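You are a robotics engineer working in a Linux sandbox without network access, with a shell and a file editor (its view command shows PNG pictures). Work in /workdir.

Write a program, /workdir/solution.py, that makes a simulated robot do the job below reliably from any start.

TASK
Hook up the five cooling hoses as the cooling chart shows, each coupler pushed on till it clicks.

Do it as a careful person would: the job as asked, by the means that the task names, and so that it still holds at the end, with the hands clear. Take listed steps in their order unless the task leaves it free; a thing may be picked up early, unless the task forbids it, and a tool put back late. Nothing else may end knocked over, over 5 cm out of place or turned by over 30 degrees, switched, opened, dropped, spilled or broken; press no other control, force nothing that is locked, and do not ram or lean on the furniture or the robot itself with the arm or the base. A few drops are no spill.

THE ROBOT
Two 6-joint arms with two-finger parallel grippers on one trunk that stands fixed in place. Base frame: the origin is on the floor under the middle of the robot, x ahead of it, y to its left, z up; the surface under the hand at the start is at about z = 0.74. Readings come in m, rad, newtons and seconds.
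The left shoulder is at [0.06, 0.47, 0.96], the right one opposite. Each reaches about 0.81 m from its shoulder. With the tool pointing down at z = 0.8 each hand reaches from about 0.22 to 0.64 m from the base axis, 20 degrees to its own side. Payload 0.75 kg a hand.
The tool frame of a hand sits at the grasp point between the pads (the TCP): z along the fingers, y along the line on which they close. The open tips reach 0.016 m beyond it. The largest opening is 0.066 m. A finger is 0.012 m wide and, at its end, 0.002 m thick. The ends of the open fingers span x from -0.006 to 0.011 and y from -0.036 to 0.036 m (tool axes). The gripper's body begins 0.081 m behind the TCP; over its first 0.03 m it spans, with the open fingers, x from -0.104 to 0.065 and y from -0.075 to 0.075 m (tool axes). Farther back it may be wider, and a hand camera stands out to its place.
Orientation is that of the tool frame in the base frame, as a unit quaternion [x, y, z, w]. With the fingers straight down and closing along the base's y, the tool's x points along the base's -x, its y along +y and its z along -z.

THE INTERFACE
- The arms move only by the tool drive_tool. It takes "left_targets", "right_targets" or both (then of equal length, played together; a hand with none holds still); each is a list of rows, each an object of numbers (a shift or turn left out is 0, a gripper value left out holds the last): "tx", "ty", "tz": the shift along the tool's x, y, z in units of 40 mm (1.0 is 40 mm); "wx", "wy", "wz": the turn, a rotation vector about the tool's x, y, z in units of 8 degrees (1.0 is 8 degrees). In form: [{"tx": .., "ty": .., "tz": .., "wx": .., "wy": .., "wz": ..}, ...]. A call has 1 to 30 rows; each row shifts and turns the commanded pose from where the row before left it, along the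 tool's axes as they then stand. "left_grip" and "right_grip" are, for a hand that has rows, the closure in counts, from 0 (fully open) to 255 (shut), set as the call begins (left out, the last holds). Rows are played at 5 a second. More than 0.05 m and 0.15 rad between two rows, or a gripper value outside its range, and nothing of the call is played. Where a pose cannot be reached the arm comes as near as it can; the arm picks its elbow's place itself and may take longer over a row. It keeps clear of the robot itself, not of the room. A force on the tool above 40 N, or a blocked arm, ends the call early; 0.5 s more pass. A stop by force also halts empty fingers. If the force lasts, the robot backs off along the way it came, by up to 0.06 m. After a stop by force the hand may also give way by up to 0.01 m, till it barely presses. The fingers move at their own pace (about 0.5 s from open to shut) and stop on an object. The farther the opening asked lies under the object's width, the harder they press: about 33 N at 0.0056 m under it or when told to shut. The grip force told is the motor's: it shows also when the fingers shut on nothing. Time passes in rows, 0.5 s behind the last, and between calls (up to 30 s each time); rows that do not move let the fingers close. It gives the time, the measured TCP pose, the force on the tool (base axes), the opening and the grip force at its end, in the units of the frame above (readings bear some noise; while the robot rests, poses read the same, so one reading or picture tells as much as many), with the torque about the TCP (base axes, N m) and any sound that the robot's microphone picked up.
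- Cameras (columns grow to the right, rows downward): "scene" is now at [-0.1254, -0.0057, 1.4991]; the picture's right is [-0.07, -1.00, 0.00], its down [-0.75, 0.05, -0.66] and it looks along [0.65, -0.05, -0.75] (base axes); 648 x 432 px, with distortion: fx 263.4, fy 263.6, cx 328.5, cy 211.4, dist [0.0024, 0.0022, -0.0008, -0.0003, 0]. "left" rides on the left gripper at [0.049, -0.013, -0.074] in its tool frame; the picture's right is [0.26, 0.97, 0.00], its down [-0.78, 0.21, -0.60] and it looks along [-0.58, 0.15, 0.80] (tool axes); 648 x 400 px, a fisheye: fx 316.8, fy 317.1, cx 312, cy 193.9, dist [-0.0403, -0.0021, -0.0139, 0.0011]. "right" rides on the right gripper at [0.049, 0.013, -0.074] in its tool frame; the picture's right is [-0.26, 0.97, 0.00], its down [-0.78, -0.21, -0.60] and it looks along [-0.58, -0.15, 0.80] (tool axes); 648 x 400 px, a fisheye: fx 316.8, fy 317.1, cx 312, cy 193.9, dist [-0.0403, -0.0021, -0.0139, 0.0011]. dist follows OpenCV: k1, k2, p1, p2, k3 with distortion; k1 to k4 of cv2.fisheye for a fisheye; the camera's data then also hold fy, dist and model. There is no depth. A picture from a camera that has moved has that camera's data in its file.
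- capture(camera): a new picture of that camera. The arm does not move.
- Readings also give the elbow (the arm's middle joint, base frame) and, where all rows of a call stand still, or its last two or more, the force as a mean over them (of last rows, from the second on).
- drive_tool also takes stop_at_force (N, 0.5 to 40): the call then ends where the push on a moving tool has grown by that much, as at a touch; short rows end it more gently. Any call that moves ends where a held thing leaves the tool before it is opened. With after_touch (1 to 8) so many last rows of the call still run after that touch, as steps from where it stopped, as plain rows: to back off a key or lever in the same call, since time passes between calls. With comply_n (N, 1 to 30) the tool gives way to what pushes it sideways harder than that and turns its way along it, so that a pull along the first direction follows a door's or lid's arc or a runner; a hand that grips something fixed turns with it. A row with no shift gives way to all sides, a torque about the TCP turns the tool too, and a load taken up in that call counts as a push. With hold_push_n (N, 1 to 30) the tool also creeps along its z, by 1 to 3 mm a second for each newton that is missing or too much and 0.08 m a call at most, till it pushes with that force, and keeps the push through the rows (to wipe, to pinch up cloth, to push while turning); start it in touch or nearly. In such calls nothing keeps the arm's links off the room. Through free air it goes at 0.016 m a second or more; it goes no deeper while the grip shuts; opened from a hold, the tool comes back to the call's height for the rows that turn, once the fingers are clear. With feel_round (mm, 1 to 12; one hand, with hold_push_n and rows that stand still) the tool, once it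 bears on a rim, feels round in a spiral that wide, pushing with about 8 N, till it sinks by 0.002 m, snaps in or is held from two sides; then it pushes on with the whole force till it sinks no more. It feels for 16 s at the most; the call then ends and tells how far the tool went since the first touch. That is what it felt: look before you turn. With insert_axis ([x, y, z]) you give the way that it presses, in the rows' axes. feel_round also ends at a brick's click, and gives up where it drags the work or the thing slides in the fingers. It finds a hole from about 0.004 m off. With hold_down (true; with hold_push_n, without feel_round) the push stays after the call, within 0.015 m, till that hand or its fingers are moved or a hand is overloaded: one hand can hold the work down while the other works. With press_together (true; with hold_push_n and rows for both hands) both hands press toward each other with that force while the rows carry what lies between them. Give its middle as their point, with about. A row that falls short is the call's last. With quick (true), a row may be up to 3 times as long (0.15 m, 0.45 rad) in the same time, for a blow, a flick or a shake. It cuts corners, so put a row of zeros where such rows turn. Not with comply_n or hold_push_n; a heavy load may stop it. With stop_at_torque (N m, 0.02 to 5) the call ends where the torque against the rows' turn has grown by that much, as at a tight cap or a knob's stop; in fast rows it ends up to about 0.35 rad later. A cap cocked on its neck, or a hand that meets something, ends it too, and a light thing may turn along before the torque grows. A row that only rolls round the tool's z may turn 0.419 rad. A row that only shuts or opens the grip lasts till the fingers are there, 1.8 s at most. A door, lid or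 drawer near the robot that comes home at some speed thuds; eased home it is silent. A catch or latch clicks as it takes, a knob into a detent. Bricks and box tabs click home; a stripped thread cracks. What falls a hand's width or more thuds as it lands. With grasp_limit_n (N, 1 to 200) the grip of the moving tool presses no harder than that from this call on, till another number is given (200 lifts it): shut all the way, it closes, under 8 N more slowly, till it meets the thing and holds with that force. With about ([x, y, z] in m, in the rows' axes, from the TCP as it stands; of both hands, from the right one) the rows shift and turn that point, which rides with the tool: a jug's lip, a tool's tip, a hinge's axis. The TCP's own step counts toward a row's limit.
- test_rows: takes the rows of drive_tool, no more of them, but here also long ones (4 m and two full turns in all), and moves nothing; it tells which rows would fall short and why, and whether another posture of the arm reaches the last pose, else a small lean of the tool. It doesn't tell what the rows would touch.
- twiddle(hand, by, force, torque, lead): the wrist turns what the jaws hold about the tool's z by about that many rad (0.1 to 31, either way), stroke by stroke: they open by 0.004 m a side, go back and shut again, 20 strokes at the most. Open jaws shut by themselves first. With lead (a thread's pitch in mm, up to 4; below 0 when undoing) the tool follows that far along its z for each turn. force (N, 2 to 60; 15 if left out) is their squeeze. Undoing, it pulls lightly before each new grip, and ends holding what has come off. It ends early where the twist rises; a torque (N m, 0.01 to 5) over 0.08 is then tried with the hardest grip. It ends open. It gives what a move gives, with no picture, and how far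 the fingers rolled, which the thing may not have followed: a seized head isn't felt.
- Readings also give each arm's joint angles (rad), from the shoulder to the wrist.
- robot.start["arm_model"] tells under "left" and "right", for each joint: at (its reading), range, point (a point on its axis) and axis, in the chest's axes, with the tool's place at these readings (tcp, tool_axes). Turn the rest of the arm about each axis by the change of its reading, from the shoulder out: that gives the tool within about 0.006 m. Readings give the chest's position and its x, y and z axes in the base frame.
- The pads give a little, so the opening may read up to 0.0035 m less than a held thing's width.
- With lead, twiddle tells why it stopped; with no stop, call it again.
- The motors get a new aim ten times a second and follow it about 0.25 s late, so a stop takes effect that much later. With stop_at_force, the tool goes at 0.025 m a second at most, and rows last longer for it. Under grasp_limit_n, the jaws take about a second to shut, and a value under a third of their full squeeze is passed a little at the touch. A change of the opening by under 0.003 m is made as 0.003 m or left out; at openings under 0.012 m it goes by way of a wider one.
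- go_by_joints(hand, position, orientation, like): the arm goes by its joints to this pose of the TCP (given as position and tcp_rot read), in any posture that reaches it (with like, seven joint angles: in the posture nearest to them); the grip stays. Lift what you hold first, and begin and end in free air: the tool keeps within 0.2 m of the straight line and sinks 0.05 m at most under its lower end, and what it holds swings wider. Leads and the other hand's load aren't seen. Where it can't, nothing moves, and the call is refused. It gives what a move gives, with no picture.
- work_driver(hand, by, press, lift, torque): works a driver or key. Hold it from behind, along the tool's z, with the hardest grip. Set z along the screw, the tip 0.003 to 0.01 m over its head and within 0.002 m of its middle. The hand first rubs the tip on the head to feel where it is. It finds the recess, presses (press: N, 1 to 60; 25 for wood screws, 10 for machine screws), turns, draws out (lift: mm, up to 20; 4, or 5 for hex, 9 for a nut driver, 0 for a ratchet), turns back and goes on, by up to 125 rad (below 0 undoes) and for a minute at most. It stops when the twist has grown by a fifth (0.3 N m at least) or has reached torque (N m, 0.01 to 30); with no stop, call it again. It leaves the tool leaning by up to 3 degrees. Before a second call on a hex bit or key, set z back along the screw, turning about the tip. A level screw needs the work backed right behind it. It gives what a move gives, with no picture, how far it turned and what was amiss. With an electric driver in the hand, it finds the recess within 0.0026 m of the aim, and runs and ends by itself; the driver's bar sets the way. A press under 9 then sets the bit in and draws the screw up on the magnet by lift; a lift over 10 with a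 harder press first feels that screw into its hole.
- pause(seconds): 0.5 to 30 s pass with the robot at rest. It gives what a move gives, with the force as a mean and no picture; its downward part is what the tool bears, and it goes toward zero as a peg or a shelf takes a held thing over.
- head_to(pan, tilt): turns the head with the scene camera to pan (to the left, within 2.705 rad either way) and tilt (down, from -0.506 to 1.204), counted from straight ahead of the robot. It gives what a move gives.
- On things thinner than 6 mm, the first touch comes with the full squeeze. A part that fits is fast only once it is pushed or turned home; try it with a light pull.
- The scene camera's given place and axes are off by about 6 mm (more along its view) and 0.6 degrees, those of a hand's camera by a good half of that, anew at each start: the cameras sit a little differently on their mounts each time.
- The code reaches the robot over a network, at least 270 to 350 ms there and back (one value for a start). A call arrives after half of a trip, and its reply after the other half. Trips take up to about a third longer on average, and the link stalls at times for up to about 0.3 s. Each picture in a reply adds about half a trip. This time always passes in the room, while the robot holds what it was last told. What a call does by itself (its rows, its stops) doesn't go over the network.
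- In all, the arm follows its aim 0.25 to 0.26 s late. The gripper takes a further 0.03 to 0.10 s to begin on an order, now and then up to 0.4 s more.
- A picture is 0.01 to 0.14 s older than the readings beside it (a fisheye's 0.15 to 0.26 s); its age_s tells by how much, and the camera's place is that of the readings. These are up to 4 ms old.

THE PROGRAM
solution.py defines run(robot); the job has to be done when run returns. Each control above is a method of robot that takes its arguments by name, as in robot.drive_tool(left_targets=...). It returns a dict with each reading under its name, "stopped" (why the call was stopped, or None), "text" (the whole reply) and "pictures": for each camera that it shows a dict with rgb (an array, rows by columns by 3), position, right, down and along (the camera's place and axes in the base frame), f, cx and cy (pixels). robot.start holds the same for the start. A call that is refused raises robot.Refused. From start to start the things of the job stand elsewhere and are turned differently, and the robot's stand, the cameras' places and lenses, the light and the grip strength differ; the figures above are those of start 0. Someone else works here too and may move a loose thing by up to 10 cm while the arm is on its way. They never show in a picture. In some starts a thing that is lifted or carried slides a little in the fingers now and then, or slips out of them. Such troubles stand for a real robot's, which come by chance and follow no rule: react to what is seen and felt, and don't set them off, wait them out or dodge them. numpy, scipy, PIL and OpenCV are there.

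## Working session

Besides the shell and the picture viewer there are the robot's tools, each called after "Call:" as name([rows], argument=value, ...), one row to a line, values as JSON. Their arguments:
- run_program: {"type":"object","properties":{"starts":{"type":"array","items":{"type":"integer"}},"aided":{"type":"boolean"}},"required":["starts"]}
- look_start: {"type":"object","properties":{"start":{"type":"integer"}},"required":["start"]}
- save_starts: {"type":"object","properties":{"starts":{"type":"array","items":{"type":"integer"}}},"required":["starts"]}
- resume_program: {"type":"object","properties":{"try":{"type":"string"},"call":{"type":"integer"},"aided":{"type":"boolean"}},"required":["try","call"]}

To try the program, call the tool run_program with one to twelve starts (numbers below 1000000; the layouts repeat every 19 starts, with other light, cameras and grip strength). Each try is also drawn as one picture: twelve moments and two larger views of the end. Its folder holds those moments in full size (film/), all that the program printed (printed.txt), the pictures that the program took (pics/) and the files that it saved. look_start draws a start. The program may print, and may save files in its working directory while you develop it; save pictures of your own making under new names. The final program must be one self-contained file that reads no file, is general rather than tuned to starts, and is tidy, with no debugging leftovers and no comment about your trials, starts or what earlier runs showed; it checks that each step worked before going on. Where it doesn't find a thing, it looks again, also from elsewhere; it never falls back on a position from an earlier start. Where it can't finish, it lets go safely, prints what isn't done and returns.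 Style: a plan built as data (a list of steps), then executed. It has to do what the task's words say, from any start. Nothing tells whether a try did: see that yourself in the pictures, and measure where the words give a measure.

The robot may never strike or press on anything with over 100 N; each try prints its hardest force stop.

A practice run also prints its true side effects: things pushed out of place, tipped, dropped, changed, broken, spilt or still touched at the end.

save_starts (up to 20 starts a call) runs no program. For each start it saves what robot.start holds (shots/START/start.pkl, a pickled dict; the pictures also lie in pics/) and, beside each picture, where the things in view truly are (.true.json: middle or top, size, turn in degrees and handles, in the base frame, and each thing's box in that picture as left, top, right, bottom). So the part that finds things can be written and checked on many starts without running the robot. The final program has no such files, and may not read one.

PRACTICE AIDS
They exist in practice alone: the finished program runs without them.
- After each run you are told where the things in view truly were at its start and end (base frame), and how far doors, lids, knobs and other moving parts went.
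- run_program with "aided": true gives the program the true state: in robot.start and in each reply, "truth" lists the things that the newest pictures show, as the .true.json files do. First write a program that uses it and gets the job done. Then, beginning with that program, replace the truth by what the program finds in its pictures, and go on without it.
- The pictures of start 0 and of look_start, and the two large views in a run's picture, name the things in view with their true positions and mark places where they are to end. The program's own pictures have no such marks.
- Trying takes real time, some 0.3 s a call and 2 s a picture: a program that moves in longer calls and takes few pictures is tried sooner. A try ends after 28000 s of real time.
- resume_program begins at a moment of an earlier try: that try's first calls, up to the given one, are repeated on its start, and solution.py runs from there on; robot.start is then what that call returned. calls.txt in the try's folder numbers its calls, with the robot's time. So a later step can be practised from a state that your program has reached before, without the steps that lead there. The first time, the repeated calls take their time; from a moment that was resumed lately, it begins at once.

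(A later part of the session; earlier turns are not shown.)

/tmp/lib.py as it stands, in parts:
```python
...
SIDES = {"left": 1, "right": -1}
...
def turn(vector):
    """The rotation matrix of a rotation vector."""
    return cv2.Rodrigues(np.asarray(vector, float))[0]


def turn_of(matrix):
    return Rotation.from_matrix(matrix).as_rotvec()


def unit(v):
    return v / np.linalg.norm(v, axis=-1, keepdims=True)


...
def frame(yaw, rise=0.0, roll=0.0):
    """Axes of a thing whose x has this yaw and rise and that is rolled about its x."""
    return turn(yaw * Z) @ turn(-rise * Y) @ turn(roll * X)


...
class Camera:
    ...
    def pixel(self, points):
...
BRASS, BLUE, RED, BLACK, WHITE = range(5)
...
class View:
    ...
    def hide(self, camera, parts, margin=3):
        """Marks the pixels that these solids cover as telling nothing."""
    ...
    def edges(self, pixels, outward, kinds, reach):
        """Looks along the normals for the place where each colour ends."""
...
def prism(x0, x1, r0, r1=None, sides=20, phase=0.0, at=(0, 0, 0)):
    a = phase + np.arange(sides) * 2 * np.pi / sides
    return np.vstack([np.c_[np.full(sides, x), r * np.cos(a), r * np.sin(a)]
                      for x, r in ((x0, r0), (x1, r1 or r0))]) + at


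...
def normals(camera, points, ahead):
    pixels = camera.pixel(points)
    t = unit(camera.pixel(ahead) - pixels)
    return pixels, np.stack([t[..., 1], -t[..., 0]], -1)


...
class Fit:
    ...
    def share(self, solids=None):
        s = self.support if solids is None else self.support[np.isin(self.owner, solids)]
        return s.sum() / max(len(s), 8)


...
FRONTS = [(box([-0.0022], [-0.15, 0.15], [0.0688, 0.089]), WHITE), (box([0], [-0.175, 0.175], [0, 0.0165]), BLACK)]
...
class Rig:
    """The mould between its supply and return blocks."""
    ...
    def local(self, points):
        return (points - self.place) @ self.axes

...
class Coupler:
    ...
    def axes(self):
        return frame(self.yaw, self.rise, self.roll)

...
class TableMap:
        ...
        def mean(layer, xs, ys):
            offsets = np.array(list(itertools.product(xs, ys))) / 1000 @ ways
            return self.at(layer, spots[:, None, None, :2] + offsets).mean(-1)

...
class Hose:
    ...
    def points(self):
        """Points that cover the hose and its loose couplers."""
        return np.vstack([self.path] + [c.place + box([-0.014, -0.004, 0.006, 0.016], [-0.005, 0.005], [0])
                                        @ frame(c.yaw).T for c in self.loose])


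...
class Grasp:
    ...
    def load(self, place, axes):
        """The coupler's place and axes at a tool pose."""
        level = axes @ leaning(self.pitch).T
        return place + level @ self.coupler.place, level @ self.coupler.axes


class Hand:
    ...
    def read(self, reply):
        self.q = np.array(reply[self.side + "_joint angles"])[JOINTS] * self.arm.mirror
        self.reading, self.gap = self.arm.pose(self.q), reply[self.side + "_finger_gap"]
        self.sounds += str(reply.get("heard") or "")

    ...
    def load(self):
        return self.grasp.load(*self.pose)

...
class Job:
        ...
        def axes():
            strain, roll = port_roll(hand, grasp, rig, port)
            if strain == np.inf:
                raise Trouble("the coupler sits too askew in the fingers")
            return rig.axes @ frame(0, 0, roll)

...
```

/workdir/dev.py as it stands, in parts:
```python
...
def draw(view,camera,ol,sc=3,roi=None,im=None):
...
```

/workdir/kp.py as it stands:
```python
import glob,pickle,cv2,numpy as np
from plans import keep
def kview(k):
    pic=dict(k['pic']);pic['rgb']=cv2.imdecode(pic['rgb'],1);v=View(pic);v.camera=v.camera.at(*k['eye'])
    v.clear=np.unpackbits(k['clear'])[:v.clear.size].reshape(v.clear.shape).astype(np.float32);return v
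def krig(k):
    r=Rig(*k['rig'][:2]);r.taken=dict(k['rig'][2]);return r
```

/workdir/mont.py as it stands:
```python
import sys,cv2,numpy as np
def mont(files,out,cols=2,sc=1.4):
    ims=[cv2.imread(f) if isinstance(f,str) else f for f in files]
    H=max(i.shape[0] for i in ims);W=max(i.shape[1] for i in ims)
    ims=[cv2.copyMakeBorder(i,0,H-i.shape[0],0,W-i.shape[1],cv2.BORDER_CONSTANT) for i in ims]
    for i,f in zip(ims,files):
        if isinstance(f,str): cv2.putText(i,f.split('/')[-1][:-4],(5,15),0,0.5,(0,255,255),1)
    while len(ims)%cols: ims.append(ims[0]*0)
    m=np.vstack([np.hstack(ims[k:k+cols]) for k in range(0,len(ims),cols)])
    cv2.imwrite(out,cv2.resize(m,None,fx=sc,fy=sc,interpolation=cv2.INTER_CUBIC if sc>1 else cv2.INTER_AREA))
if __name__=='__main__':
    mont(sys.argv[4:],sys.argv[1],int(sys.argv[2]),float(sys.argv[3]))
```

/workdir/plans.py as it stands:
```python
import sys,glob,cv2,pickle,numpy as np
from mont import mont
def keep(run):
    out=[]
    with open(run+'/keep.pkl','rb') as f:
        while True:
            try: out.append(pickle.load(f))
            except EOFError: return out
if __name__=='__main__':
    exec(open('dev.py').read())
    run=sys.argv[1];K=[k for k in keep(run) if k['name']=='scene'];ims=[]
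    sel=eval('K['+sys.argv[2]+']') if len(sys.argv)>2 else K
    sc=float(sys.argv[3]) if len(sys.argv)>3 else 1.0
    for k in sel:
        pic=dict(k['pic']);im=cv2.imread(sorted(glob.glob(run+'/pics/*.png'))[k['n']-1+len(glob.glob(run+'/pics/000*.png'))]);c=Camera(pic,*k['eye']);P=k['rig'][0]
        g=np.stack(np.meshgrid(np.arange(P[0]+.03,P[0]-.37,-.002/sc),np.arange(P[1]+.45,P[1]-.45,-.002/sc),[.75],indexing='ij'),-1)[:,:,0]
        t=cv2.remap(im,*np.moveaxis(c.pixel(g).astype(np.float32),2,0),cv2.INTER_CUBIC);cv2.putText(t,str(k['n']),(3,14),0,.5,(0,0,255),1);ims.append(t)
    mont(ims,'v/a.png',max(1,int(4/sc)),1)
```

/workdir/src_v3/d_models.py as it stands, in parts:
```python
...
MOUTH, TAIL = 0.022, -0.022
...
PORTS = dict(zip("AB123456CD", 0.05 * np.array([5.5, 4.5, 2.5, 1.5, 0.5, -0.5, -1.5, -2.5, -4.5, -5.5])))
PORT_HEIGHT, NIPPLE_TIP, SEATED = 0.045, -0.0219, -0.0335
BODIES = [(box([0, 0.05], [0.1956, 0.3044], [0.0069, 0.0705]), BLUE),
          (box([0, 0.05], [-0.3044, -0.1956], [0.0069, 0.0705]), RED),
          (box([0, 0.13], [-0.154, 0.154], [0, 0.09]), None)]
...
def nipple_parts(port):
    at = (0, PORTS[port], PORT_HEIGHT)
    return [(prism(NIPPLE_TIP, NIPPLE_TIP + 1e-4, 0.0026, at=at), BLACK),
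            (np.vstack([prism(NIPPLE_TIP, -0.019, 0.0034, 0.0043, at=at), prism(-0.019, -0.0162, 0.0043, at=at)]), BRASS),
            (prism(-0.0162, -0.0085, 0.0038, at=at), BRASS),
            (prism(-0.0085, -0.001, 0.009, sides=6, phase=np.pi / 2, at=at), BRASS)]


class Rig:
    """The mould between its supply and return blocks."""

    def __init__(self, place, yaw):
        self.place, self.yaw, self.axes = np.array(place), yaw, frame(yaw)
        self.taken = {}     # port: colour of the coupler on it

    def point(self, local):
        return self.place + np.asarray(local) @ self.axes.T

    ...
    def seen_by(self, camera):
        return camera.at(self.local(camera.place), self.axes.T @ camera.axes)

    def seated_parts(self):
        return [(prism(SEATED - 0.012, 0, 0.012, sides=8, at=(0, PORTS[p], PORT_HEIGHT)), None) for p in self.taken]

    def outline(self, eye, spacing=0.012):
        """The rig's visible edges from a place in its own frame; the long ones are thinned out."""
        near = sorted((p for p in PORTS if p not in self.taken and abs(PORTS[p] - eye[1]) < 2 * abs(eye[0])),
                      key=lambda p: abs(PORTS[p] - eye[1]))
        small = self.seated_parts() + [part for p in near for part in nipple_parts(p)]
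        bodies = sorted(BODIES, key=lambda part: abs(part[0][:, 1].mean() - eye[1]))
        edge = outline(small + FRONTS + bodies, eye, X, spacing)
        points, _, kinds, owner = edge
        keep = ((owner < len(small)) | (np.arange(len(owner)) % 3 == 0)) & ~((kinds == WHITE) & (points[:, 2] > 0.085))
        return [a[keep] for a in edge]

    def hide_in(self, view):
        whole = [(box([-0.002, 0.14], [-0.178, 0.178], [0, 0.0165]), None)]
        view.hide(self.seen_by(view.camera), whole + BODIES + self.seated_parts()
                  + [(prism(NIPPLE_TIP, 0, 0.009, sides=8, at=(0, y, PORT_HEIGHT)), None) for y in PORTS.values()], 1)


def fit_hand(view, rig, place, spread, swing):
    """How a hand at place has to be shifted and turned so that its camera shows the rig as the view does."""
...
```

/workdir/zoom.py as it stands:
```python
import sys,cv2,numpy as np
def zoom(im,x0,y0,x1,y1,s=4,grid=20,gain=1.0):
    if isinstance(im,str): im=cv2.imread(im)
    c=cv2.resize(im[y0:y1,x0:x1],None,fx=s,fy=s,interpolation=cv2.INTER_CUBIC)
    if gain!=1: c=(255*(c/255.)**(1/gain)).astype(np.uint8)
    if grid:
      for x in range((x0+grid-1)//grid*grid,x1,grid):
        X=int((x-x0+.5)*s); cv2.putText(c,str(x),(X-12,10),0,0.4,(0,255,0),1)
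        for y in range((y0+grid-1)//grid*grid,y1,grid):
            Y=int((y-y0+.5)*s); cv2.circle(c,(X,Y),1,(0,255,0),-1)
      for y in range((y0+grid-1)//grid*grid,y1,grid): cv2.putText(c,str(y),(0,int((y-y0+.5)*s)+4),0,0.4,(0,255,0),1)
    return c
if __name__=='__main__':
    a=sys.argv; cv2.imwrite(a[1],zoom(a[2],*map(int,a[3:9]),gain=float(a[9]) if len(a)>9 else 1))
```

View /workdir/v/a.png

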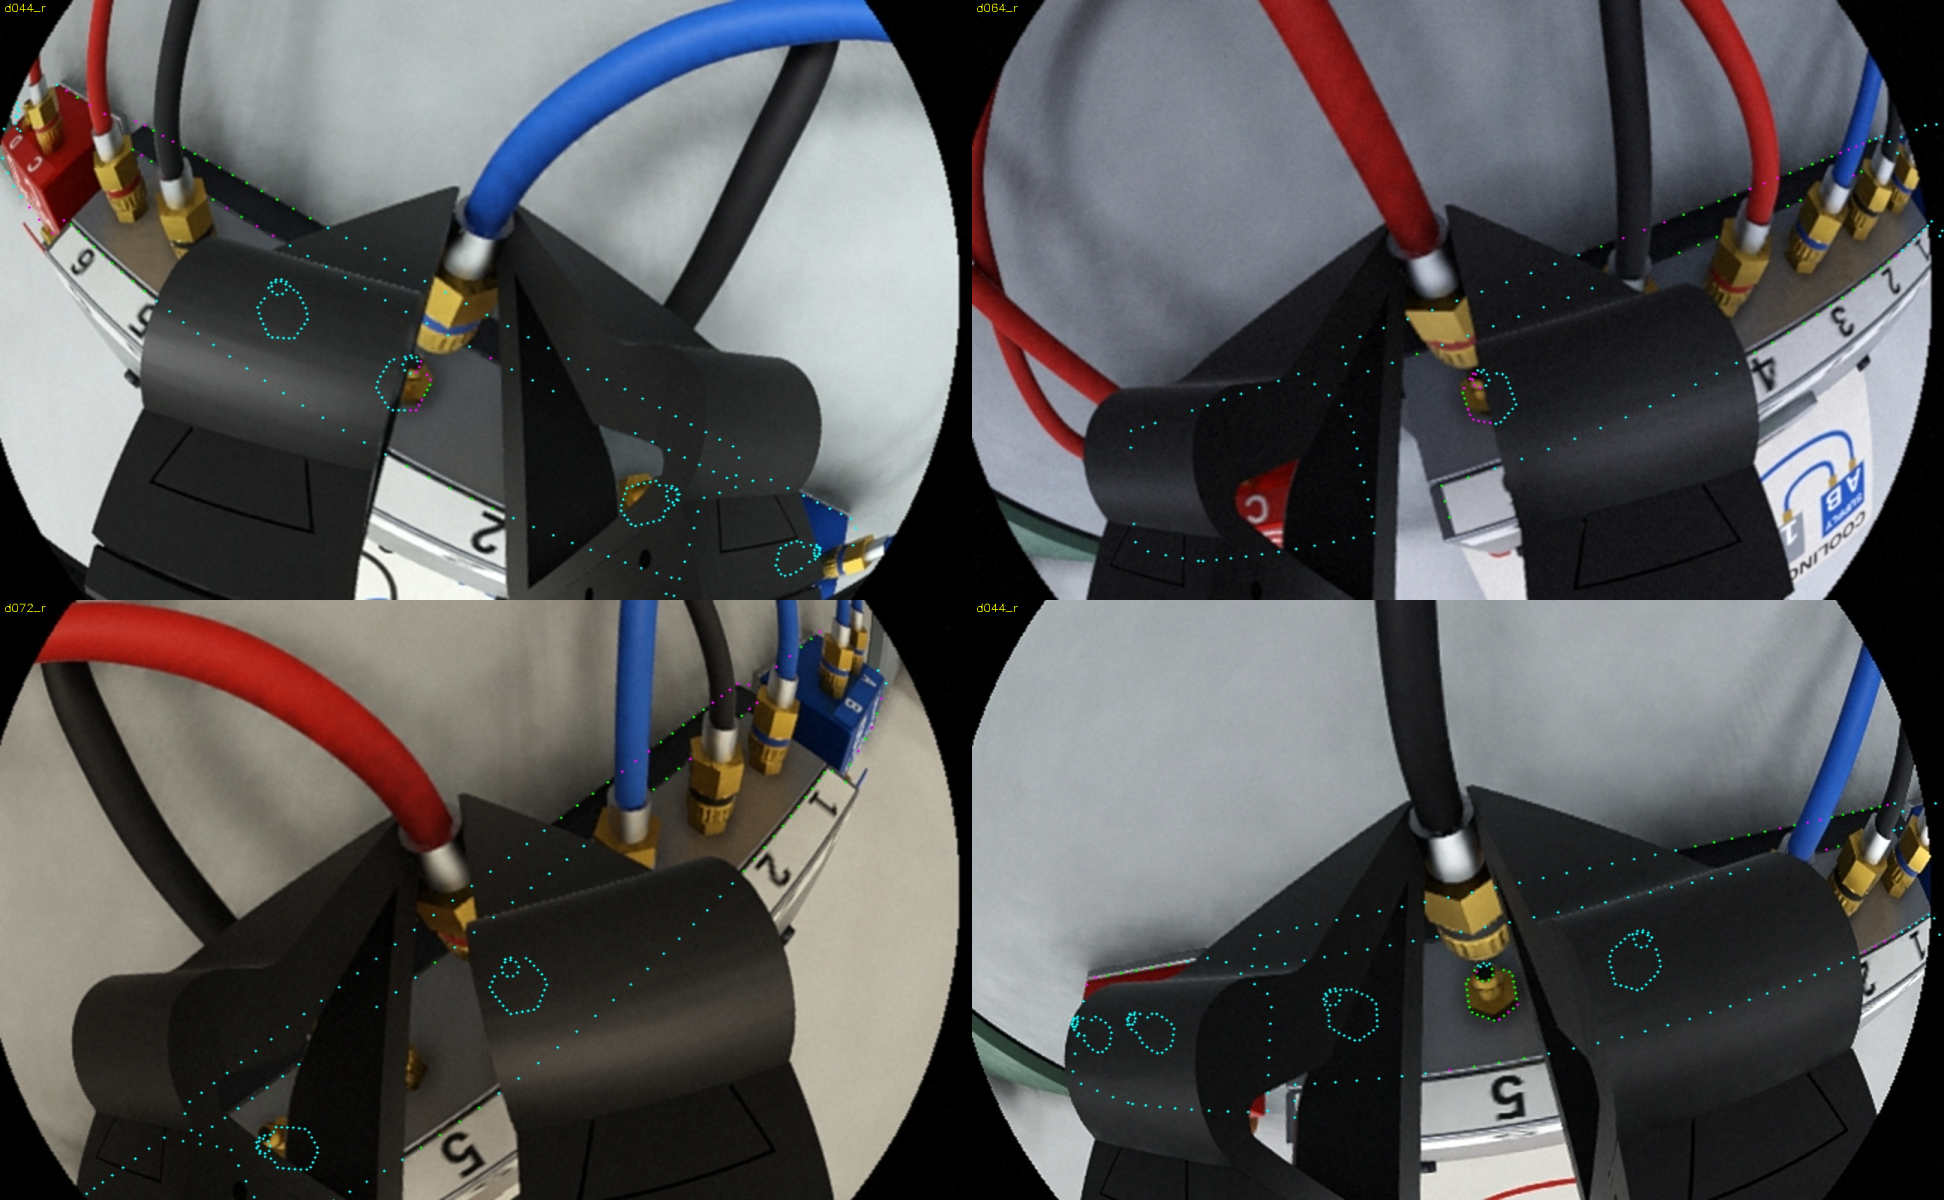

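```bash
cd /workdir && cat > looks.py <<'EOF'
# builds looks.pkl: per run, the sequence of rig looks with truth
exec(open('dev.py').read())
import sys,re
LAY=pickle.load(open('lay19.pkl','rb'))
def keep(d):
    f=open(d+'/keep.pkl','rb');R=[]
    while True:
        try: R.append(pickle.load(f))
        except EOFError: return R
out={}
for d in sorted(sum([glob.glob(a) for a in sys.argv[2:]],[])):
    s=int(d.split('start')[1]);rp=LAY[s%19][1].copy();rp[0]=round((rp[0]-.009)/.05)*.05+.009;rp[1]=round(rp[1]/.05)*.05
    K=keep(d);C={k['n']:k for k in K if k['name']=='coupler'};G={k['n']:k for k in K if k['name']=='rig'}
    L=[];side=None;port=None;nth=0
    for l in open(d+'/dbg.txt'):
        if ' mount ' in l: side='left' if not L else 'right';nth=-1
        if 'PLUG' in l: w=l.split('] ',1)[1].split(); port,side=w[1],w[2];nth=0
        if l.split('] ',1)[-1].startswith('  rig '):
            n=int(l.split(']')[0].split('p')[-1]);g=G[n];c=C.get(n);e=dict(n=n,side=side,port=port,nth=nth,g=g,used=float(l.split()[-1])>.5,rp=rp)
            if c:
                f=c['found'];A=frame(f['yaw'],f['rise'],f['roll']);e['c']={k:v for k,v in c.items() if k not in('pic','truth')}
                e['pc']=c['eye'][1].T@(f['place']-c['eye'][0]);e['Ac']=c['eye'][1].T@A
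                P=Rig(*g['rig'][:2]).local(g['eye'][0]+g['eye'][1]@e['pc'])
                e['t']=min((t for t in c['truth'] if 'coupler' in t['name']),key=lambda t:np.linalg.norm(np.array(t['centre'])-rp-P))
                nth+=1
            g.pop('truth');L.append(e)
    out[d]=L;print(d,rp,len(L))
pickle.dump(out,open(sys.argv[1],'wb'))
EOF
python3 looks.py looks.pkl "runs/023_start*" && cat > x14.py <<'EOF'
exec(open('dev.py').read())
D=pickle.load(open('looks.pkl','rb'))
for d,L in list(D.items())[:7]:
  print(d)
  for side in SIDES:
    sh=np.zeros(3);tw=np.eye(3)
    for e in L:
        if e['side']!=side: continue
        g=e['g'];x=g['x']*e['used'];sh=sh+x[:3];tw=turn(x[3:])@tw
        if 't' not in e: print('  ',side,'cal',(sh*1000).round(1));continue
        if e['nth']>1: continue
        T=turn(x[3:]);ep=g['place']+x[:3]+T@(g['eye'][0]-g['place']);eA=T@g['eye'][1];rig=Rig(*g['rig'][:2])
        err=np.array(e['t']['centre'])-e['rp']-rig.local(ep+eA@e['pc'])
        if e['nth']==0: far=err;continue
        print('  ',side,e['port'],e['n'],'farerr',(far*1000).round(1),'err',(err*1000).round(1),'true shift',((sh+err)*1000).round(1),np.degrees(turn_of(tw)).round(1))
EOF
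python3 x14.py
```

```text
runs/023_start0 [0.559 0.1   0.74 ] 24
runs/023_start1 [0.509 0.    0.74 ] 22
runs/023_start10 [0.559 0.05  0.74 ] 23
runs/023_start12 [ 0.559 -0.05   0.74 ] 28
runs/023_start13 [0.559 0.1   0.74 ] 37
runs/023_start16 [0.559 0.1   0.74 ] 22
runs/023_start2 [ 0.559 -0.05   0.74 ] 40
runs/023_start3 [0.509 0.    0.74 ] 22
runs/023_start5 [ 0.559 -0.05   0.74 ] 29
runs/023_start6 [ 0.559 -0.05   0.74 ] 23
runs/023_start7 [ 0.559 -0.1    0.74 ] 23
runs/023_start8 [0.559 0.05  0.74 ] 28
runs/023_start0
   left cal [ 3.1  3.3 -0.7]
   left B 24 farerr [-6.7 -0.9  1.3] err [-6.9 -1.1  2. ] true shift [-3.7  1.6  2.6] [-2.9  0.6  5.1]
   left 1 29 farerr [-5.7 -0.6  1.6] err [-5.5  0.1  1.6] true shift [-3.   1.   2.5] [-2.9  1.   5.2]
   left 2 37 farerr [-4.7 -1.7  0.7] err [-5.8  0.1  1.9] true shift [-2.3  0.9  2.2] [-3.   1.3  4.9]
   left 5 42 farerr [-2.4 -1.   0.1] err [-2.8  0.6  0.1] true shift [0.  0.4 1.3] [-2.8  1.9  4.6]
   left A 47 farerr [-6.7 -0.8 -0.2] err [-5.9 -0.5  1.3] true shift [-1.8  2.2  3.5] [-3.   1.1  5.7]
   left 3 52 farerr [-9.2 -5.3  7.7] err [-6.3 -0.4  2.8] true shift [-2.1 -1.   1.4] [-2.6  0.8  4.4]
   left 4 58 farerr [-4.7 -0.8  5.7] err [-5.4  0.2  2.6] true shift [-2.8 -1.5  4.5] [-2.9  1.   4.2]
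   right cal [0. 0. 0.]
   right cal [-0.2 10.1  8.2]
   right 6 11 farerr [-5.2 -0.6 -0.3] err [-4.9 -0.3  0.4] true shift [-5.2  5.6  2.6] [-4.4 -4.2  8.3]
   right C 16 farerr [-1.9 -0.2 -1.3] err [-4.6 -0.4  0.5] true shift [-1.9  6.5  3.8] [-4.8 -3.4  8.6]
   right D 63 farerr [-5.6 -2.3  3.1] err [-6.  -1.1  0.7] true shift [-3.1  7.1  3.2] [-5.4 -3.7  8.2]
runs/023_start1
   left cal [-4.8 -5.4 -1.2]
   left 2 40 farerr [-10.   -2.1   5.5] err [-7.1 -0.2  2.4] true shift [-10.9  -6.6  -0.4] [ 0.7 -1.   2.5]
   left 3 58 farerr [-8.  -0.8  7.3] err [-6.1  0.1  2.7] true shift [-9.5 -6.8 -0.5] [ 0.5 -0.8  2.6]
   left A 63 farerr [-6.1 -0.7  2.7] err [-6.7 -0.2  2.2] true shift [-13.6  -6.6   1.1] [-0.2  0.2  2. ]
   left B 68 farerr [-8.4 -1.1  5.1] err [-8.2 -0.2  3.2] true shift [-12.6  -7.8   0.9] [ 1.  -1.   3.1]
   left 1 73 farerr [-6.6  0.8  7.6] err [-5.7  0.7  3.3] true shift [-9.8 -7.5  0.2] [ 1.1 -1.4  3. ]
   right cal [ -9.5 -10.6  -1.2]
   right 6 10 farerr [-5.  -0.   1.2] err [-5.1  0.   1.6] true shift [-14.1  -9.9   1.1] [ 2.1  0.4 -0.8]
   right C 15 farerr [-4.7  0.3  0.7] err [-6.   0.1  1.1] true shift [-14.3  -9.4   0.8] [ 1.9 -0.1 -1.2]
   right 5 29 farerr [-4.7 -0.4  1.3] err [-4.9 -0.4  1. ] true shift [-14.7  -9.6  -0.1] [ 2.2  0.5 -0.5]
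   right D 48 farerr [-5.5  0.8  1.3] err [-3.8 -0.3  0.7] true shift [-12.9 -10.8   0.7] [ 2.3 -0.3 -1. ]
   right 4 53 farerr [-2.8  1.1  1.6] err [-4.7  0.1  1.1] true shift [-12.9  -9.6   1. ] [ 2.1  0.1 -0.5]
runs/023_start10
   left cal [6.  5.  1.6]
   left 2 19 farerr [-5.5 -0.2  1.3] err [-6.2 -0.4  1.9] true shift [-0.6  5.6  2.1] [-1.3 -1.6  4.8]
   left 5 24 farerr [-4.5 -0.5  2.5] err [-6.   0.2  1.7] true shift [-2.9  6.9  1.2] [-1.4  0.3  4.6]
   left 3 29 farerr [-4.9 -0.5  0.7] err [-4.3 -0.5  1.4] true shift [-0.4  6.   0.7] [-1.  -0.7  4.8]
   left A 34 farerr [-4.6 -0.7  1.8] err [-5.8 -0.1  0.6] true shift [1.3 5.8 2. ] [-0.9 -1.   4.5]
   left B 39 farerr [-6.2  0.   1.5] err [-4.7 -0.2  0.7] true shift [1.  6.1 1.5] [-1.3 -1.   4.5]
   left 1 44 farerr [-6.7 -0.2  1.2] err [-6.1 -0.9  2.3] true shift [-0.3  5.   2.4] [-1.2 -1.3  4.6]
   right cal [ 0.6 13.9  1.1]
   right D 49 farerr [-5.6  0.5  0.9] err [-4.9  0.5  1. ] true shift [-3.6 14.4  3.1] [ 3.4 -0.6 -2.5]
   right 4 72 farerr [-5.  -0.8  8.4] err [-6.4 -1.9  6.9] true shift [ 0.8 11.9  8. ] [ 3.5 -2.6 -3.1]
runs/023_start12
   left cal [-16.7 -15.8   3.6]
   left A 19 farerr [-5.4 -0.4  0.7] err [-5.2 -0.6  0.3] true shift [-19.4 -15.2   3.8] [-0.  -1.7 -1.8]
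   left 3 24 farerr [-8.3 -0.   1.3] err [-7.   0.2  1.7] true shift [-24.3 -13.8   5.4] [-0.7 -1.7 -1.6]
   left B 29 farerr [-4.5 -0.3  1.1] err [-5.4 -0.8  1.4] true shift [-20.7 -14.6   2.9] [-0.1 -1.9 -1.7]
   left 1 34 farerr [-5.5 -0.3  0.8] err [-5.2 -0.4  1.2] true shift [-20.1 -14.9   3.6] [-0.6 -1.9 -1.7]
   right cal [-13.6  -8.3  -0.1]
   right 6 39 farerr [-7.6  0.8  2.8] err [-7.5  0.6  3.2] true shift [-22.3  -7.5   2.1] [-0.5 -0.2  1.5]
   right C 47 farerr [-6.2 -0.   1.6] err [-6.   0.1  2.6] true shift [-22.1  -7.6   2. ] [-0.7 -0.6  1.5]
   right 2 52 farerr [-4.3  0.9  4.6] err [-6.5 -0.5  2.8] true shift [-20.   -8.3   2. ] [-0.2 -1.3  1.1]
   right 5 57 farerr [-7.4  0.2  6.8] err [-8.7 -0.1  4.6] true shift [-21.7  -8.    1.4] [-1.  -1.6  1.6]
   right D 65 farerr [-5.6  2.   4.6] err [-8.7  1.2  3.6] true shift [-23.5  -6.7   0.9] [-0.5 -1.5  2. ]
   right 4 70 farerr [-8.1 -0.5  8.2] err [-7.1  0.9  4.2] true shift [-19.6  -7.9   0.5] [-0.7 -2.1  2.3]
runs/023_start13
   left cal [  3.  -13.9   2.2]
   left 1 13 farerr [-5.8 -0.5  1.3] err [-6.5 -0.5  2.2] true shift [ -3.4 -11.8   2.3] [ 1.6 -1.8 -3.2]
   left B 18 farerr [-4.   0.   1.1] err [-5.3 -0.1  0.8] true shift [ -1.4 -10.9   1.3] [ 2.  -1.5 -3.5]
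   left 2 29 farerr [-5.3  0.3  0.4] err [-5.6 -0.2  1.8] true shift [ -2.7 -11.6   2.4] [ 1.4 -2.  -3.2]
   left 5 34 farerr [-6.6  0.1  2. ] err [-5.4 -0.2  1.6] true shift [ -5.7 -11.9   2. ] [ 1.3 -2.4 -2.7]
   left A 39 farerr [-2.   1.5  3.3] err [-1.5  0.8  0.6] true shift [ 0.3 -9.4  2. ] [ 2.5 -2.4 -3.1]
   left 3 44 farerr [-6.   0.2  1.6] err [-6.1  0.1  1.7] true shift [ -4.5 -11.5   2.1] [ 1.5 -2.4 -3.2]
   left 4 49 farerr [-5.6 -0.5  2.3] err [-4.7  0.   1.4] true shift [ -4.1 -11.1   0.9] [ 1.4 -2.4 -2.8]
   right cal [-0.3 -1.4  0.4]
   right D 54 farerr [-4.6  0.9  0.9] err [-4.9  0.3  1.6] true shift [-4.6 -0.9  2.7] [ 1.9 -0.6 -2.7]
   right C 59 farerr [-3.9  0.3 -0.5] err [-4.5  0.4  1.3] true shift [-4.2 -1.2  2.1] [ 1.7 -0.7 -2.8]
   right 6 64 farerr [-9.8 -0.1  8.5] err [-9.   0.5  7.4] true shift [-4.3 -0.6  3.6] [ 1.9 -1.5 -3.1]
   right 6 72 farerr [-10.4   0.6   9.4] err [-9.4  0.8  7.5] true shift [-4.2 -1.8  2.2] [ 2.1 -1.8 -2.9]
   right 6 77 farerr [-9.6  0.3  8.9] err [-9.3  0.8  7.6] true shift [-4.3 -1.4  2.4] [ 2.  -1.9 -2.5]
   right 6 87 farerr [-8.2  0.7 10.1] err [-8.6  0.5  7.7] true shift [-4.1 -1.9  1.9] [ 2.  -2.2 -2.6]
runs/023_start16
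   left cal [-3.5 -8.2  1.1]
   left 2 22 farerr [-5.8 -0.1  0.5] err [-5.3 -0.2  0.5] true shift [-8.9 -9.1  2.3] [ 0.9 -0.1 -3.3]
   left 5 27 farerr [-4.6 -0.3 -0.6] err [-4.1 -0.3  0.6] true shift [-5.5 -8.   3. ] [ 0.3 -0.5 -3.7]
   left 3 32 farerr [-6.  -0.7  1.2] err [-5.6 -0.8  1.7] true shift [-7.6 -9.2  2.6] [ 0.1 -0.1 -3.7]
   left A 37 farerr [-5.6 -0.8  1.4] err [-6.2 -0.9  1.1] true shift [-8.3 -7.6  3.6] [ 0.8 -1.  -3.5]
   left B 42 farerr [-5.6 -1.  -0.1] err [-4.9 -0.1  0.7] true shift [-7.4 -8.4  2.7] [ 0.8 -1.7 -3.4]
   left 1 47 farerr [-5.  -0.6  1.1] err [-5.1 -0.5  1. ] true shift [-7.9 -8.2  2. ] [ 0.3 -0.6 -3.4]
   left 4 52 farerr [-7.  -1.8  2.5] err [-6.9 -0.8  3.1] true shift [-7.1 -9.5  5.7] [-0.5 -1.1 -3.7]
   right cal [-1.5 -8.   0.2]
   right D 57 farerr [-4.8 -0.7  1. ] err [-4.1  0.4  2.1] true shift [-6.3 -6.1  2.7] [-0.8 -0.3  3.2]
   right C 62 farerr [-3.2 -1.3  0.2] err [-4.4 -0.3  2. ] true shift [-5.9 -6.9  1.3] [-0.8 -0.3  3.4]
   right 6 67 farerr [-9.3 -0.8  6.6] err [-9.1 -0.5  4.2] true shift [-6.5 -7.2  2.4] [-1.9 -1.6  2.6]
runs/023_start2
   left cal [18.3 11.2  0.6]
   left 2 34 farerr [-7.1  2.7  7.2] err [-8.4  0.9  4.3] true shift [12.8 10.9  1.9] [ 1.5 -1.7 -2.7]
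   left A 39 farerr [-4.7 -0.4  1.7] err [-4.7 -0.6  1.8] true shift [16.  11.4  2.1] [ 0.7 -0.6 -3.3]
   left 3 44 farerr [-11.    1.    7.1] err [-13.    0.1   6.6] true shift [11.6 11.5  2.5] [ 0.6 -1.3 -3.4]
   left 3 54 farerr [-14.3   3.4   8.3] err [-13.8  -0.7   7.4] true shift [10.6 10.4  2.5] [ 0.6 -1.2 -3.7]
   left 3 67 farerr [-12.7   3.1   8.8] err [-12.5  -0.1   7.9] true shift [12.  11.8  3. ] [ 0.5 -1.7 -3.5]
   left B 75 farerr [-9.4  2.7  7.8] err [-5.9 -1.   3.7] true shift [14.  10.6  2.1] [ 1.2 -2.1 -3.4]
   left 1 80 farerr [-3.7 -0.6  0.7] err [-3.8 -0.9  0.5] true shift [14.7 10.4 -0.1] [ 0.8 -0.5 -3.4]
   right cal [12.8 10.2 -2.2]
   right C 16 farerr [-5.5  0.2  1.5] err [-4.8 -0.2  1.1] true shift [ 8.8 10.5  0.8] [ 1.7 -0.7 -3.3]
   right 6 21 farerr [-5.8  0.7  2.5] err [-6.   0.8  1.6] true shift [ 8.5 12.5  1.1] [ 1.8 -0.4 -3.2]
   right 5 26 farerr [-5.  -0.5  1.6] err [-4.4 -0.2  0.5] true shift [10.4 11.8 -0.2] [ 1.7 -0.1 -3.2]
   right 4 85 farerr [-6.3 -2.3  5.8] err [-8.   0.1  5.8] true shift [11.6 12.4  1.2] [ 1.5 -0.7 -3.8]
   right D 93 farerr [-10.9   1.    6.1] err [-9.3  0.6  4.8] true shift [ 6.2 11.9  2.4] [ 0.8 -1.6 -4. ]
```

```bash
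cd /workdir && python3 - <<'EOF'
p='src/d_models.py'; s=open(p).read()
s=s.replace('''class Rig:
    """The mould''','''def seated_parts(port, colour):
    at = (0, PORTS[port], PORT_HEIGHT)
    return [(prism(SEATED + x0, SEATED + x1, radius, sides=12, at=at), kind) for x0, x1, radius, kind in (
        (-0.04, -0.0085, 0.0062, None), (-0.0085, 0.006, 0.0102, BRASS), (0.006, 0.0103, 0.0097, colour),
        (0.0103, MOUTH, 0.0098, BRASS))] + nipple_parts(port)[-1:]


class Rig:
    """The mould''')
s=s.replace('''    def seated_parts(self):
        return [(prism(SEATED - 0.012, 0, 0.012, sides=8, at=(0, PORTS[p], PORT_HEIGHT)), None) for p in self.taken]

''','')
s=s.replace('''        near = sorted((p for p in PORTS if p not in self.taken and abs(PORTS[p] - eye[1]) < 2 * abs(eye[0])),
                      key=lambda p: abs(PORTS[p] - eye[1]))
        small = self.seated_parts() + [part for p in near for part in nipple_parts(p)]
''','''        near = sorted((p for p in PORTS if abs(PORTS[p] - eye[1]) < 2 * abs(eye[0])), key=lambda p: abs(PORTS[p] - eye[1]))
        small = [part for p in near for part in (seated_parts(p, self.taken[p]) if p in self.taken else nipple_parts(p))]
''')
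s=s.replace('''        view.hide(self.seen_by(view.camera), whole + BODIES + self.seated_parts()
                  + [(prism(NIPPLE_TIP, 0, 0.009, sides=8, at=(0, y, PORT_HEIGHT)), None) for y in PORTS.values()], 1)
''','''        for port, y in PORTS.items():
            front, radius = (SEATED - 0.012, 0.012) if port in self.taken else (NIPPLE_TIP, 0.009)
            whole.append((prism(front, 0, radius, sides=8, at=(0, y, PORT_HEIGHT)), None))
        view.hide(self.seen_by(view.camera), whole + BODIES, 1)
''')
open(p,'w').write(s)
EOF
cat > x15.py <<'EOF'
exec(open('dev.py').read());exec(open('kp.py').read().split('keep\n')[1])
import sys
D=pickle.load(open('looks.pkl','rb'))
ims=[]
for d,n in (('runs/023_start2',44),('runs/023_start13',64),('runs/023_start10',72),('runs/023_start12',57)):
    e=[e for e in D[d] if e['n']==n][0];g=e['g'];v=kview(g);rig=krig(g)
    r=fit_hand(v,rig,g['place'],.005,.02);x=r.x;T=turn(x[3:]);eye=v.camera
    cam=rig.seen_by(eye.at(g['place']+x[:3]+T@(eye.place-g['place']),T@eye.axes))
    print(r.share(),(np.array(e['t']['centre'])-e['rp']-(cam.place+cam.axes@e['pc']))*1000)
    im=draw(v,cam,rig.outline(cam.place),2);cv2.imwrite(f'v/t{len(ims)}.png',im);ims.append(f'v/t{len(ims)}.png')
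import os;os.system('python3 mont.py v/a.png 2 0.75 '+' '.join(ims))
EOF
python3 x15.py
```

```text
0.5970092105006758 [-7.2972 -0.3152  2.583 ]
0.6135936270958238 [-2.8965  0.2848  3.5528]
0.5467949751997454 [-3.3799 -0.6006  2.4129]
0.9162103791558185 [-7.8938 -0.2094  4.2341]
```

View /workdir/v/a.png

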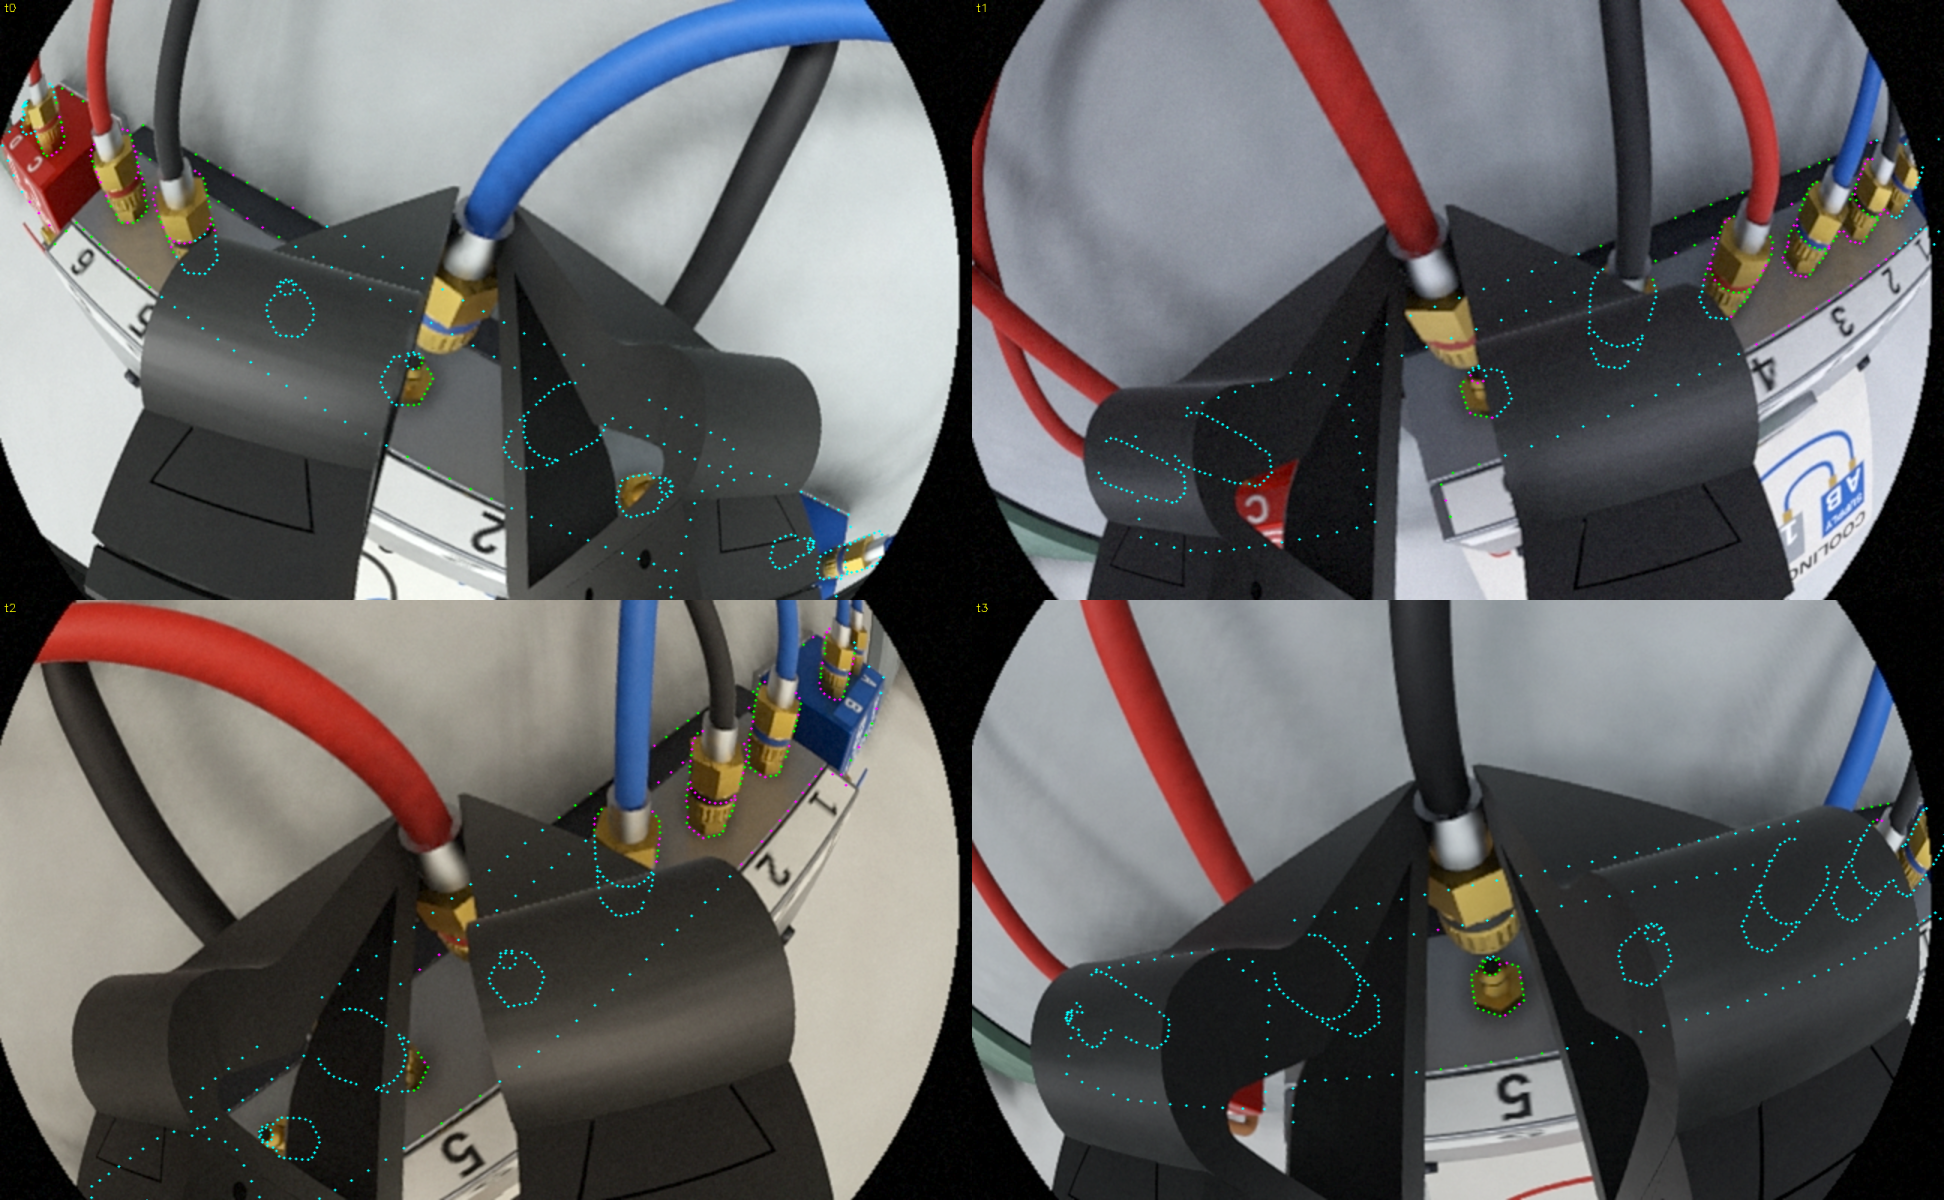

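```bash
cd /workdir && cat > ba2.py <<'EOF'
exec(open('dev.py').read());exec(open('kp.py').read().split('keep\n')[1])
import sys
D=pickle.load(open('looks.pkl','rb'))
E=[e for L in D.values() for e in L if 't' in e and e['nth']<2]
E=E[int(sys.argv[1])::int(sys.argv[2])]
names='seat_x seat_z seat_r base_x base_top strip_z nip_r nip_hex_r tip_x blk_x blk_top blk_bot off_x off_y off_z'.split()
def parts(rig,eye,m):
    near=sorted((p for p in PORTS if abs(PORTS[p]-eye[1])<2*abs(eye[0])),key=lambda p:abs(PORTS[p]-eye[1]));out=[]
    def fat(c,y,d):
        r=c-[0,y,PORT_HEIGHT];r[:,0]=0;return c+unit(r)*d
    for p in near:
        y=PORTS[p]
        if p in rig.taken:
            P=seated_parts(p,rig.taken[p]);out+=[(fat(c,y,m[2])+[m[0],0,m[1]],k) for c,k in P[:-1]]+[(fat(P[-1][0],y,m[7]),P[-1][1])]
        else:
            P=nipple_parts(p);out+=[(P[0][0]+X*m[8],P[0][1]),(fat(P[1][0],y,m[6])+X*m[8],P[1][1]),(fat(P[2][0],y,m[6]),P[2][1]),(fat(P[3][0],y,m[7]),P[3][1])]
    n=len(out)
    c=FRONTS[0][0].copy();c[c[:,2]<.08,2]+=m[5];out.append((c,WHITE))
    c=FRONTS[1][0].copy();c[c[:,2]<.01,0]+=m[3];c[c[:,2]>.01,2]+=m[4];out.append((c,BLACK))
    for c,k in sorted(BODIES,key=lambda part:abs(part[0][:,1].mean()-eye[1])):
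        c=c.copy()
        if k is not None: c[:,0]+=m[9];top=c[:,2]>.05;c[top,2]+=m[10];c[~top,2]+=m[11]
        out.append((c,k))
    return out,n
def ol(rig,eye,m,like=None):
    P,n=parts(rig,eye,m);edge=outline(P,eye,X,.012);points,_,kinds,owner=edge
    keep=((owner<n)|(np.arange(len(owner))%3==0))&~((kinds==WHITE)&(points[:,2]>.085))
    return [a[keep] for a in edge],P
m=np.array(eval(sys.argv[3]) if len(sys.argv)>3 else [3,0,0,0,0,0,0,0,0,0,0,0,-5,0,1.5])/1000.
V=[kview(e['g']) for e in E];XS=[None]*len(E)
for it,reach in enumerate((8,5,3,3,3,3)):
    H=np.eye(len(m))/.003**2;b=np.zeros(len(m));back=[];errs=[]
    for i,(e,v) in enumerate(zip(E,V)):
        g=e['g'];rig=krig(g);eye=v.camera
        def cam(x): T=turn(x[3:]);return rig.seen_by(eye.at(g['place']+x[:3]+T@(eye.place-g['place']),T@eye.axes))
        def err(x): c=cam(x);return np.array(e['t']['centre'])-e['rp']-(c.place+c.axes@e['pc'])-m[-3:]
        if XS[i] is None: XS[i]=g['x'].copy();XS[i][:3]+=err(XS[i])*.7
        x=XS[i];c=cam(x);(pts,ah,kinds,own),P=ol(rig,c.place,m)
        px,nr=normals(c,pts,ah);off,st,cl=v.edges(px,nr,kinds,reach)
        Jx=np.stack([((cam(x+1e-5*d).pixel(pts)-px)*nr).sum(1)/1e-5 for d in np.eye(6)],1)
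        Jm=np.zeros((len(pts),len(m)))
        for j in range(len(m)-3):
            Q,_=parts(rig,c.place,m+1e-5*np.eye(len(m))[j]);dp=np.zeros_like(pts)
            for o in np.unique(own):
                d=Q[o][0]-P[o][0]
                if np.abs(d).max()>0:
                    sel=own==o;dist=np.linalg.norm(pts[sel][:,None]-P[o][0],axis=-1)
                    if len(d)==8: dist=np.linalg.norm((pts[sel][:,None]-P[o][0])*[1,.01,1],axis=-1)
                    dp[sel]=d[dist.argmin(1)]
            Jm[:,j]=((c.pixel(pts+dp)-px)*nr).sum(1)/1e-5
        w=st/(1+(off/(.3+.25*reach)/(1.5 if it<3 else 1))**2)**2/1.5**2
        r=err(x);Je=np.stack([-(err(x+1e-5*d)-r)/1e-5 for d in np.eye(6)],1);Jem=np.zeros((3,len(m)));Jem[:,-3:]=np.eye(3)
        A=np.vstack([Jx,Je,np.eye(6)[3:]]);B=np.vstack([Jm,Jem,np.zeros((3,len(m)))]);y=np.r_[off,r,g['x'][3:]-x[3:]];W=np.r_[w,[1/.0012**2,1/.0006**2,1/.0008**2],[1/.02**2]*3]
        AA=np.linalg.inv((A.T*W)@A);AB=(A.T*W)@B;Ay=(A.T*W)@y
        H+=(B.T*W)@B-AB.T@AA@AB;b+=(B.T*W)@y-AB.T@AA@Ay;back.append((AA,AB,Ay));errs.append(r)
    dm=np.linalg.solve(H,b);m=m+dm
    for i,(AA,AB,Ay) in enumerate(back): XS[i]=XS[i]+AA@(Ay-AB@dm)
    print(it,' '.join(f'{n}={v*1000:.2f}' for n,v in zip(names,m)),np.std(errs,0)*1000,flush=True)
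print(np.sqrt(np.diag(np.linalg.inv(H)))*1000)
EOF
(OMP_NUM_THREADS=1 python3 ba2.py 0 2 > /tmp/b0.txt 2>&1 & OMP_NUM_THREADS=1 python3 ba2.py 1 2 > /tmp/b1.txt 2>&1; wait); cat /tmp/b0.txt /tmp/b1.txt; free -g
```

```text
0 seat_x=3.39 seat_z=0.04 seat_r=-0.05 base_x=0.24 base_top=0.46 strip_z=3.05 nip_r=-0.42 nip_hex_r=-0.12 tip_x=0.32 blk_x=0.38 blk_top=-1.17 blk_bot=0.01 off_x=-5.59 off_y=-0.10 off_z=1.61 [0.6305 0.3434 0.8349]
1 seat_x=3.38 seat_z=-0.04 seat_r=-0.01 base_x=0.24 base_top=0.48 strip_z=3.29 nip_r=-0.11 nip_hex_r=-0.07 tip_x=-0.03 blk_x=0.33 blk_top=-1.07 blk_bot=0.01 off_x=-5.45 off_y=-0.04 off_z=1.70 [0.4733 0.2029 0.3111]
2 seat_x=3.46 seat_z=-0.06 seat_r=0.00 base_x=0.27 base_top=0.51 strip_z=3.32 nip_r=-0.22 nip_hex_r=-0.02 tip_x=0.03 blk_x=0.27 blk_top=-0.71 blk_bot=0.04 off_x=-5.40 off_y=-0.03 off_z=1.71 [0.4631 0.1585 0.3068]
3 seat_x=3.51 seat_z=-0.10 seat_r=0.01 base_x=0.27 base_top=0.51 strip_z=3.31 nip_r=-0.23 nip_hex_r=-0.00 tip_x=-0.02 blk_x=0.27 blk_top=-0.48 blk_bot=-0.03 off_x=-5.33 off_y=-0.03 off_z=1.73 [0.4305 0.1192 0.2647]
4 seat_x=3.53 seat_z=-0.11 seat_r=0.01 base_x=0.24 base_top=0.49 strip_z=3.30 nip_r=-0.22 nip_hex_r=0.00 tip_x=-0.04 blk_x=0.19 blk_top=-0.20 blk_bot=-0.01 off_x=-5.28 off_y=-0.03 off_z=1.72 [0.3626 0.0933 0.2337]
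5 seat_x=3.55 seat_z=-0.12 seat_r=0.01 base_x=0.22 base_top=0.48 strip_z=3.30 nip_r=-0.22 nip_hex_r=0.01 tip_x=-0.04 blk_x=0.18 blk_top=-0.04 blk_bot=-0.01 off_x=-5.26 off_y=-0.02 off_z=1.70 [0.3482 0.0898 0.2191]
[0.1106 0.0754 0.0303 0.1263 0.0929 0.0607 0.075  0.0445 0.0967 0.2364 0.2286 0.1874 0.1878 0.101  0.1629]
0 seat_x=3.08 seat_z=0.05 seat_r=-0.04 base_x=0.34 base_top=0.80 strip_z=2.23 nip_r=-0.16 nip_hex_r=-0.16 tip_x=0.39 blk_x=0.40 blk_top=-0.02 blk_bot=0.04 off_x=-5.50 off_y=0.02 off_z=1.70 [0.5808 0.1582 0.5466]
1 seat_x=3.07 seat_z=0.10 seat_r=-0.04 base_x=0.40 base_top=0.94 strip_z=3.01 nip_r=-0.15 nip_hex_r=-0.14 tip_x=0.26 blk_x=0.25 blk_top=-0.04 blk_bot=0.08 off_x=-5.40 off_y=-0.00 off_z=1.70 [0.5604 0.2742 0.414 ]
2 seat_x=3.08 seat_z=0.10 seat_r=-0.04 base_x=0.38 base_top=0.95 strip_z=3.09 nip_r=-0.14 nip_hex_r=-0.10 tip_x=0.18 blk_x=0.12 blk_top=-0.14 blk_bot=0.06 off_x=-5.33 off_y=-0.01 off_z=1.69 [0.5767 0.2803 0.4037]
3 seat_x=3.08 seat_z=0.10 seat_r=-0.04 base_x=0.36 base_top=0.97 strip_z=3.11 nip_r=-0.13 nip_hex_r=-0.08 tip_x=0.14 blk_x=0.04 blk_top=-0.26 blk_bot=0.05 off_x=-5.30 off_y=-0.02 off_z=1.68 [0.5208 0.2587 0.37  ]
4 seat_x=3.10 seat_z=0.09 seat_r=-0.03 base_x=0.36 base_top=1.02 strip_z=3.11 nip_r=-0.12 nip_hex_r=-0.06 tip_x=0.11 blk_x=0.01 blk_top=-0.28 blk_bot=0.05 off_x=-5.29 off_y=-0.02 off_z=1.69 [0.4736 0.242  0.3324]
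5 seat_x=3.11 seat_z=0.08 seat_r=-0.03 base_x=0.35 base_top=1.06 strip_z=3.11 nip_r=-0.10 nip_hex_r=-0.06 tip_x=0.11 blk_x=-0.02 blk_top=-0.37 blk_bot=0.03 off_x=-5.28 off_y=-0.02 off_z=1.70 [0.4536 0.2367 0.3318]
[0.1191 0.0719 0.0344 0.1212 0.0873 0.0557 0.0481 0.029  0.0843 0.2907 0.1934 0.2084 0.154  0.068  0.1173]
               total        used        free      shared  buff/cache   available
Mem:               3           0           3           0           0           3
Swap:              0           0           0
```

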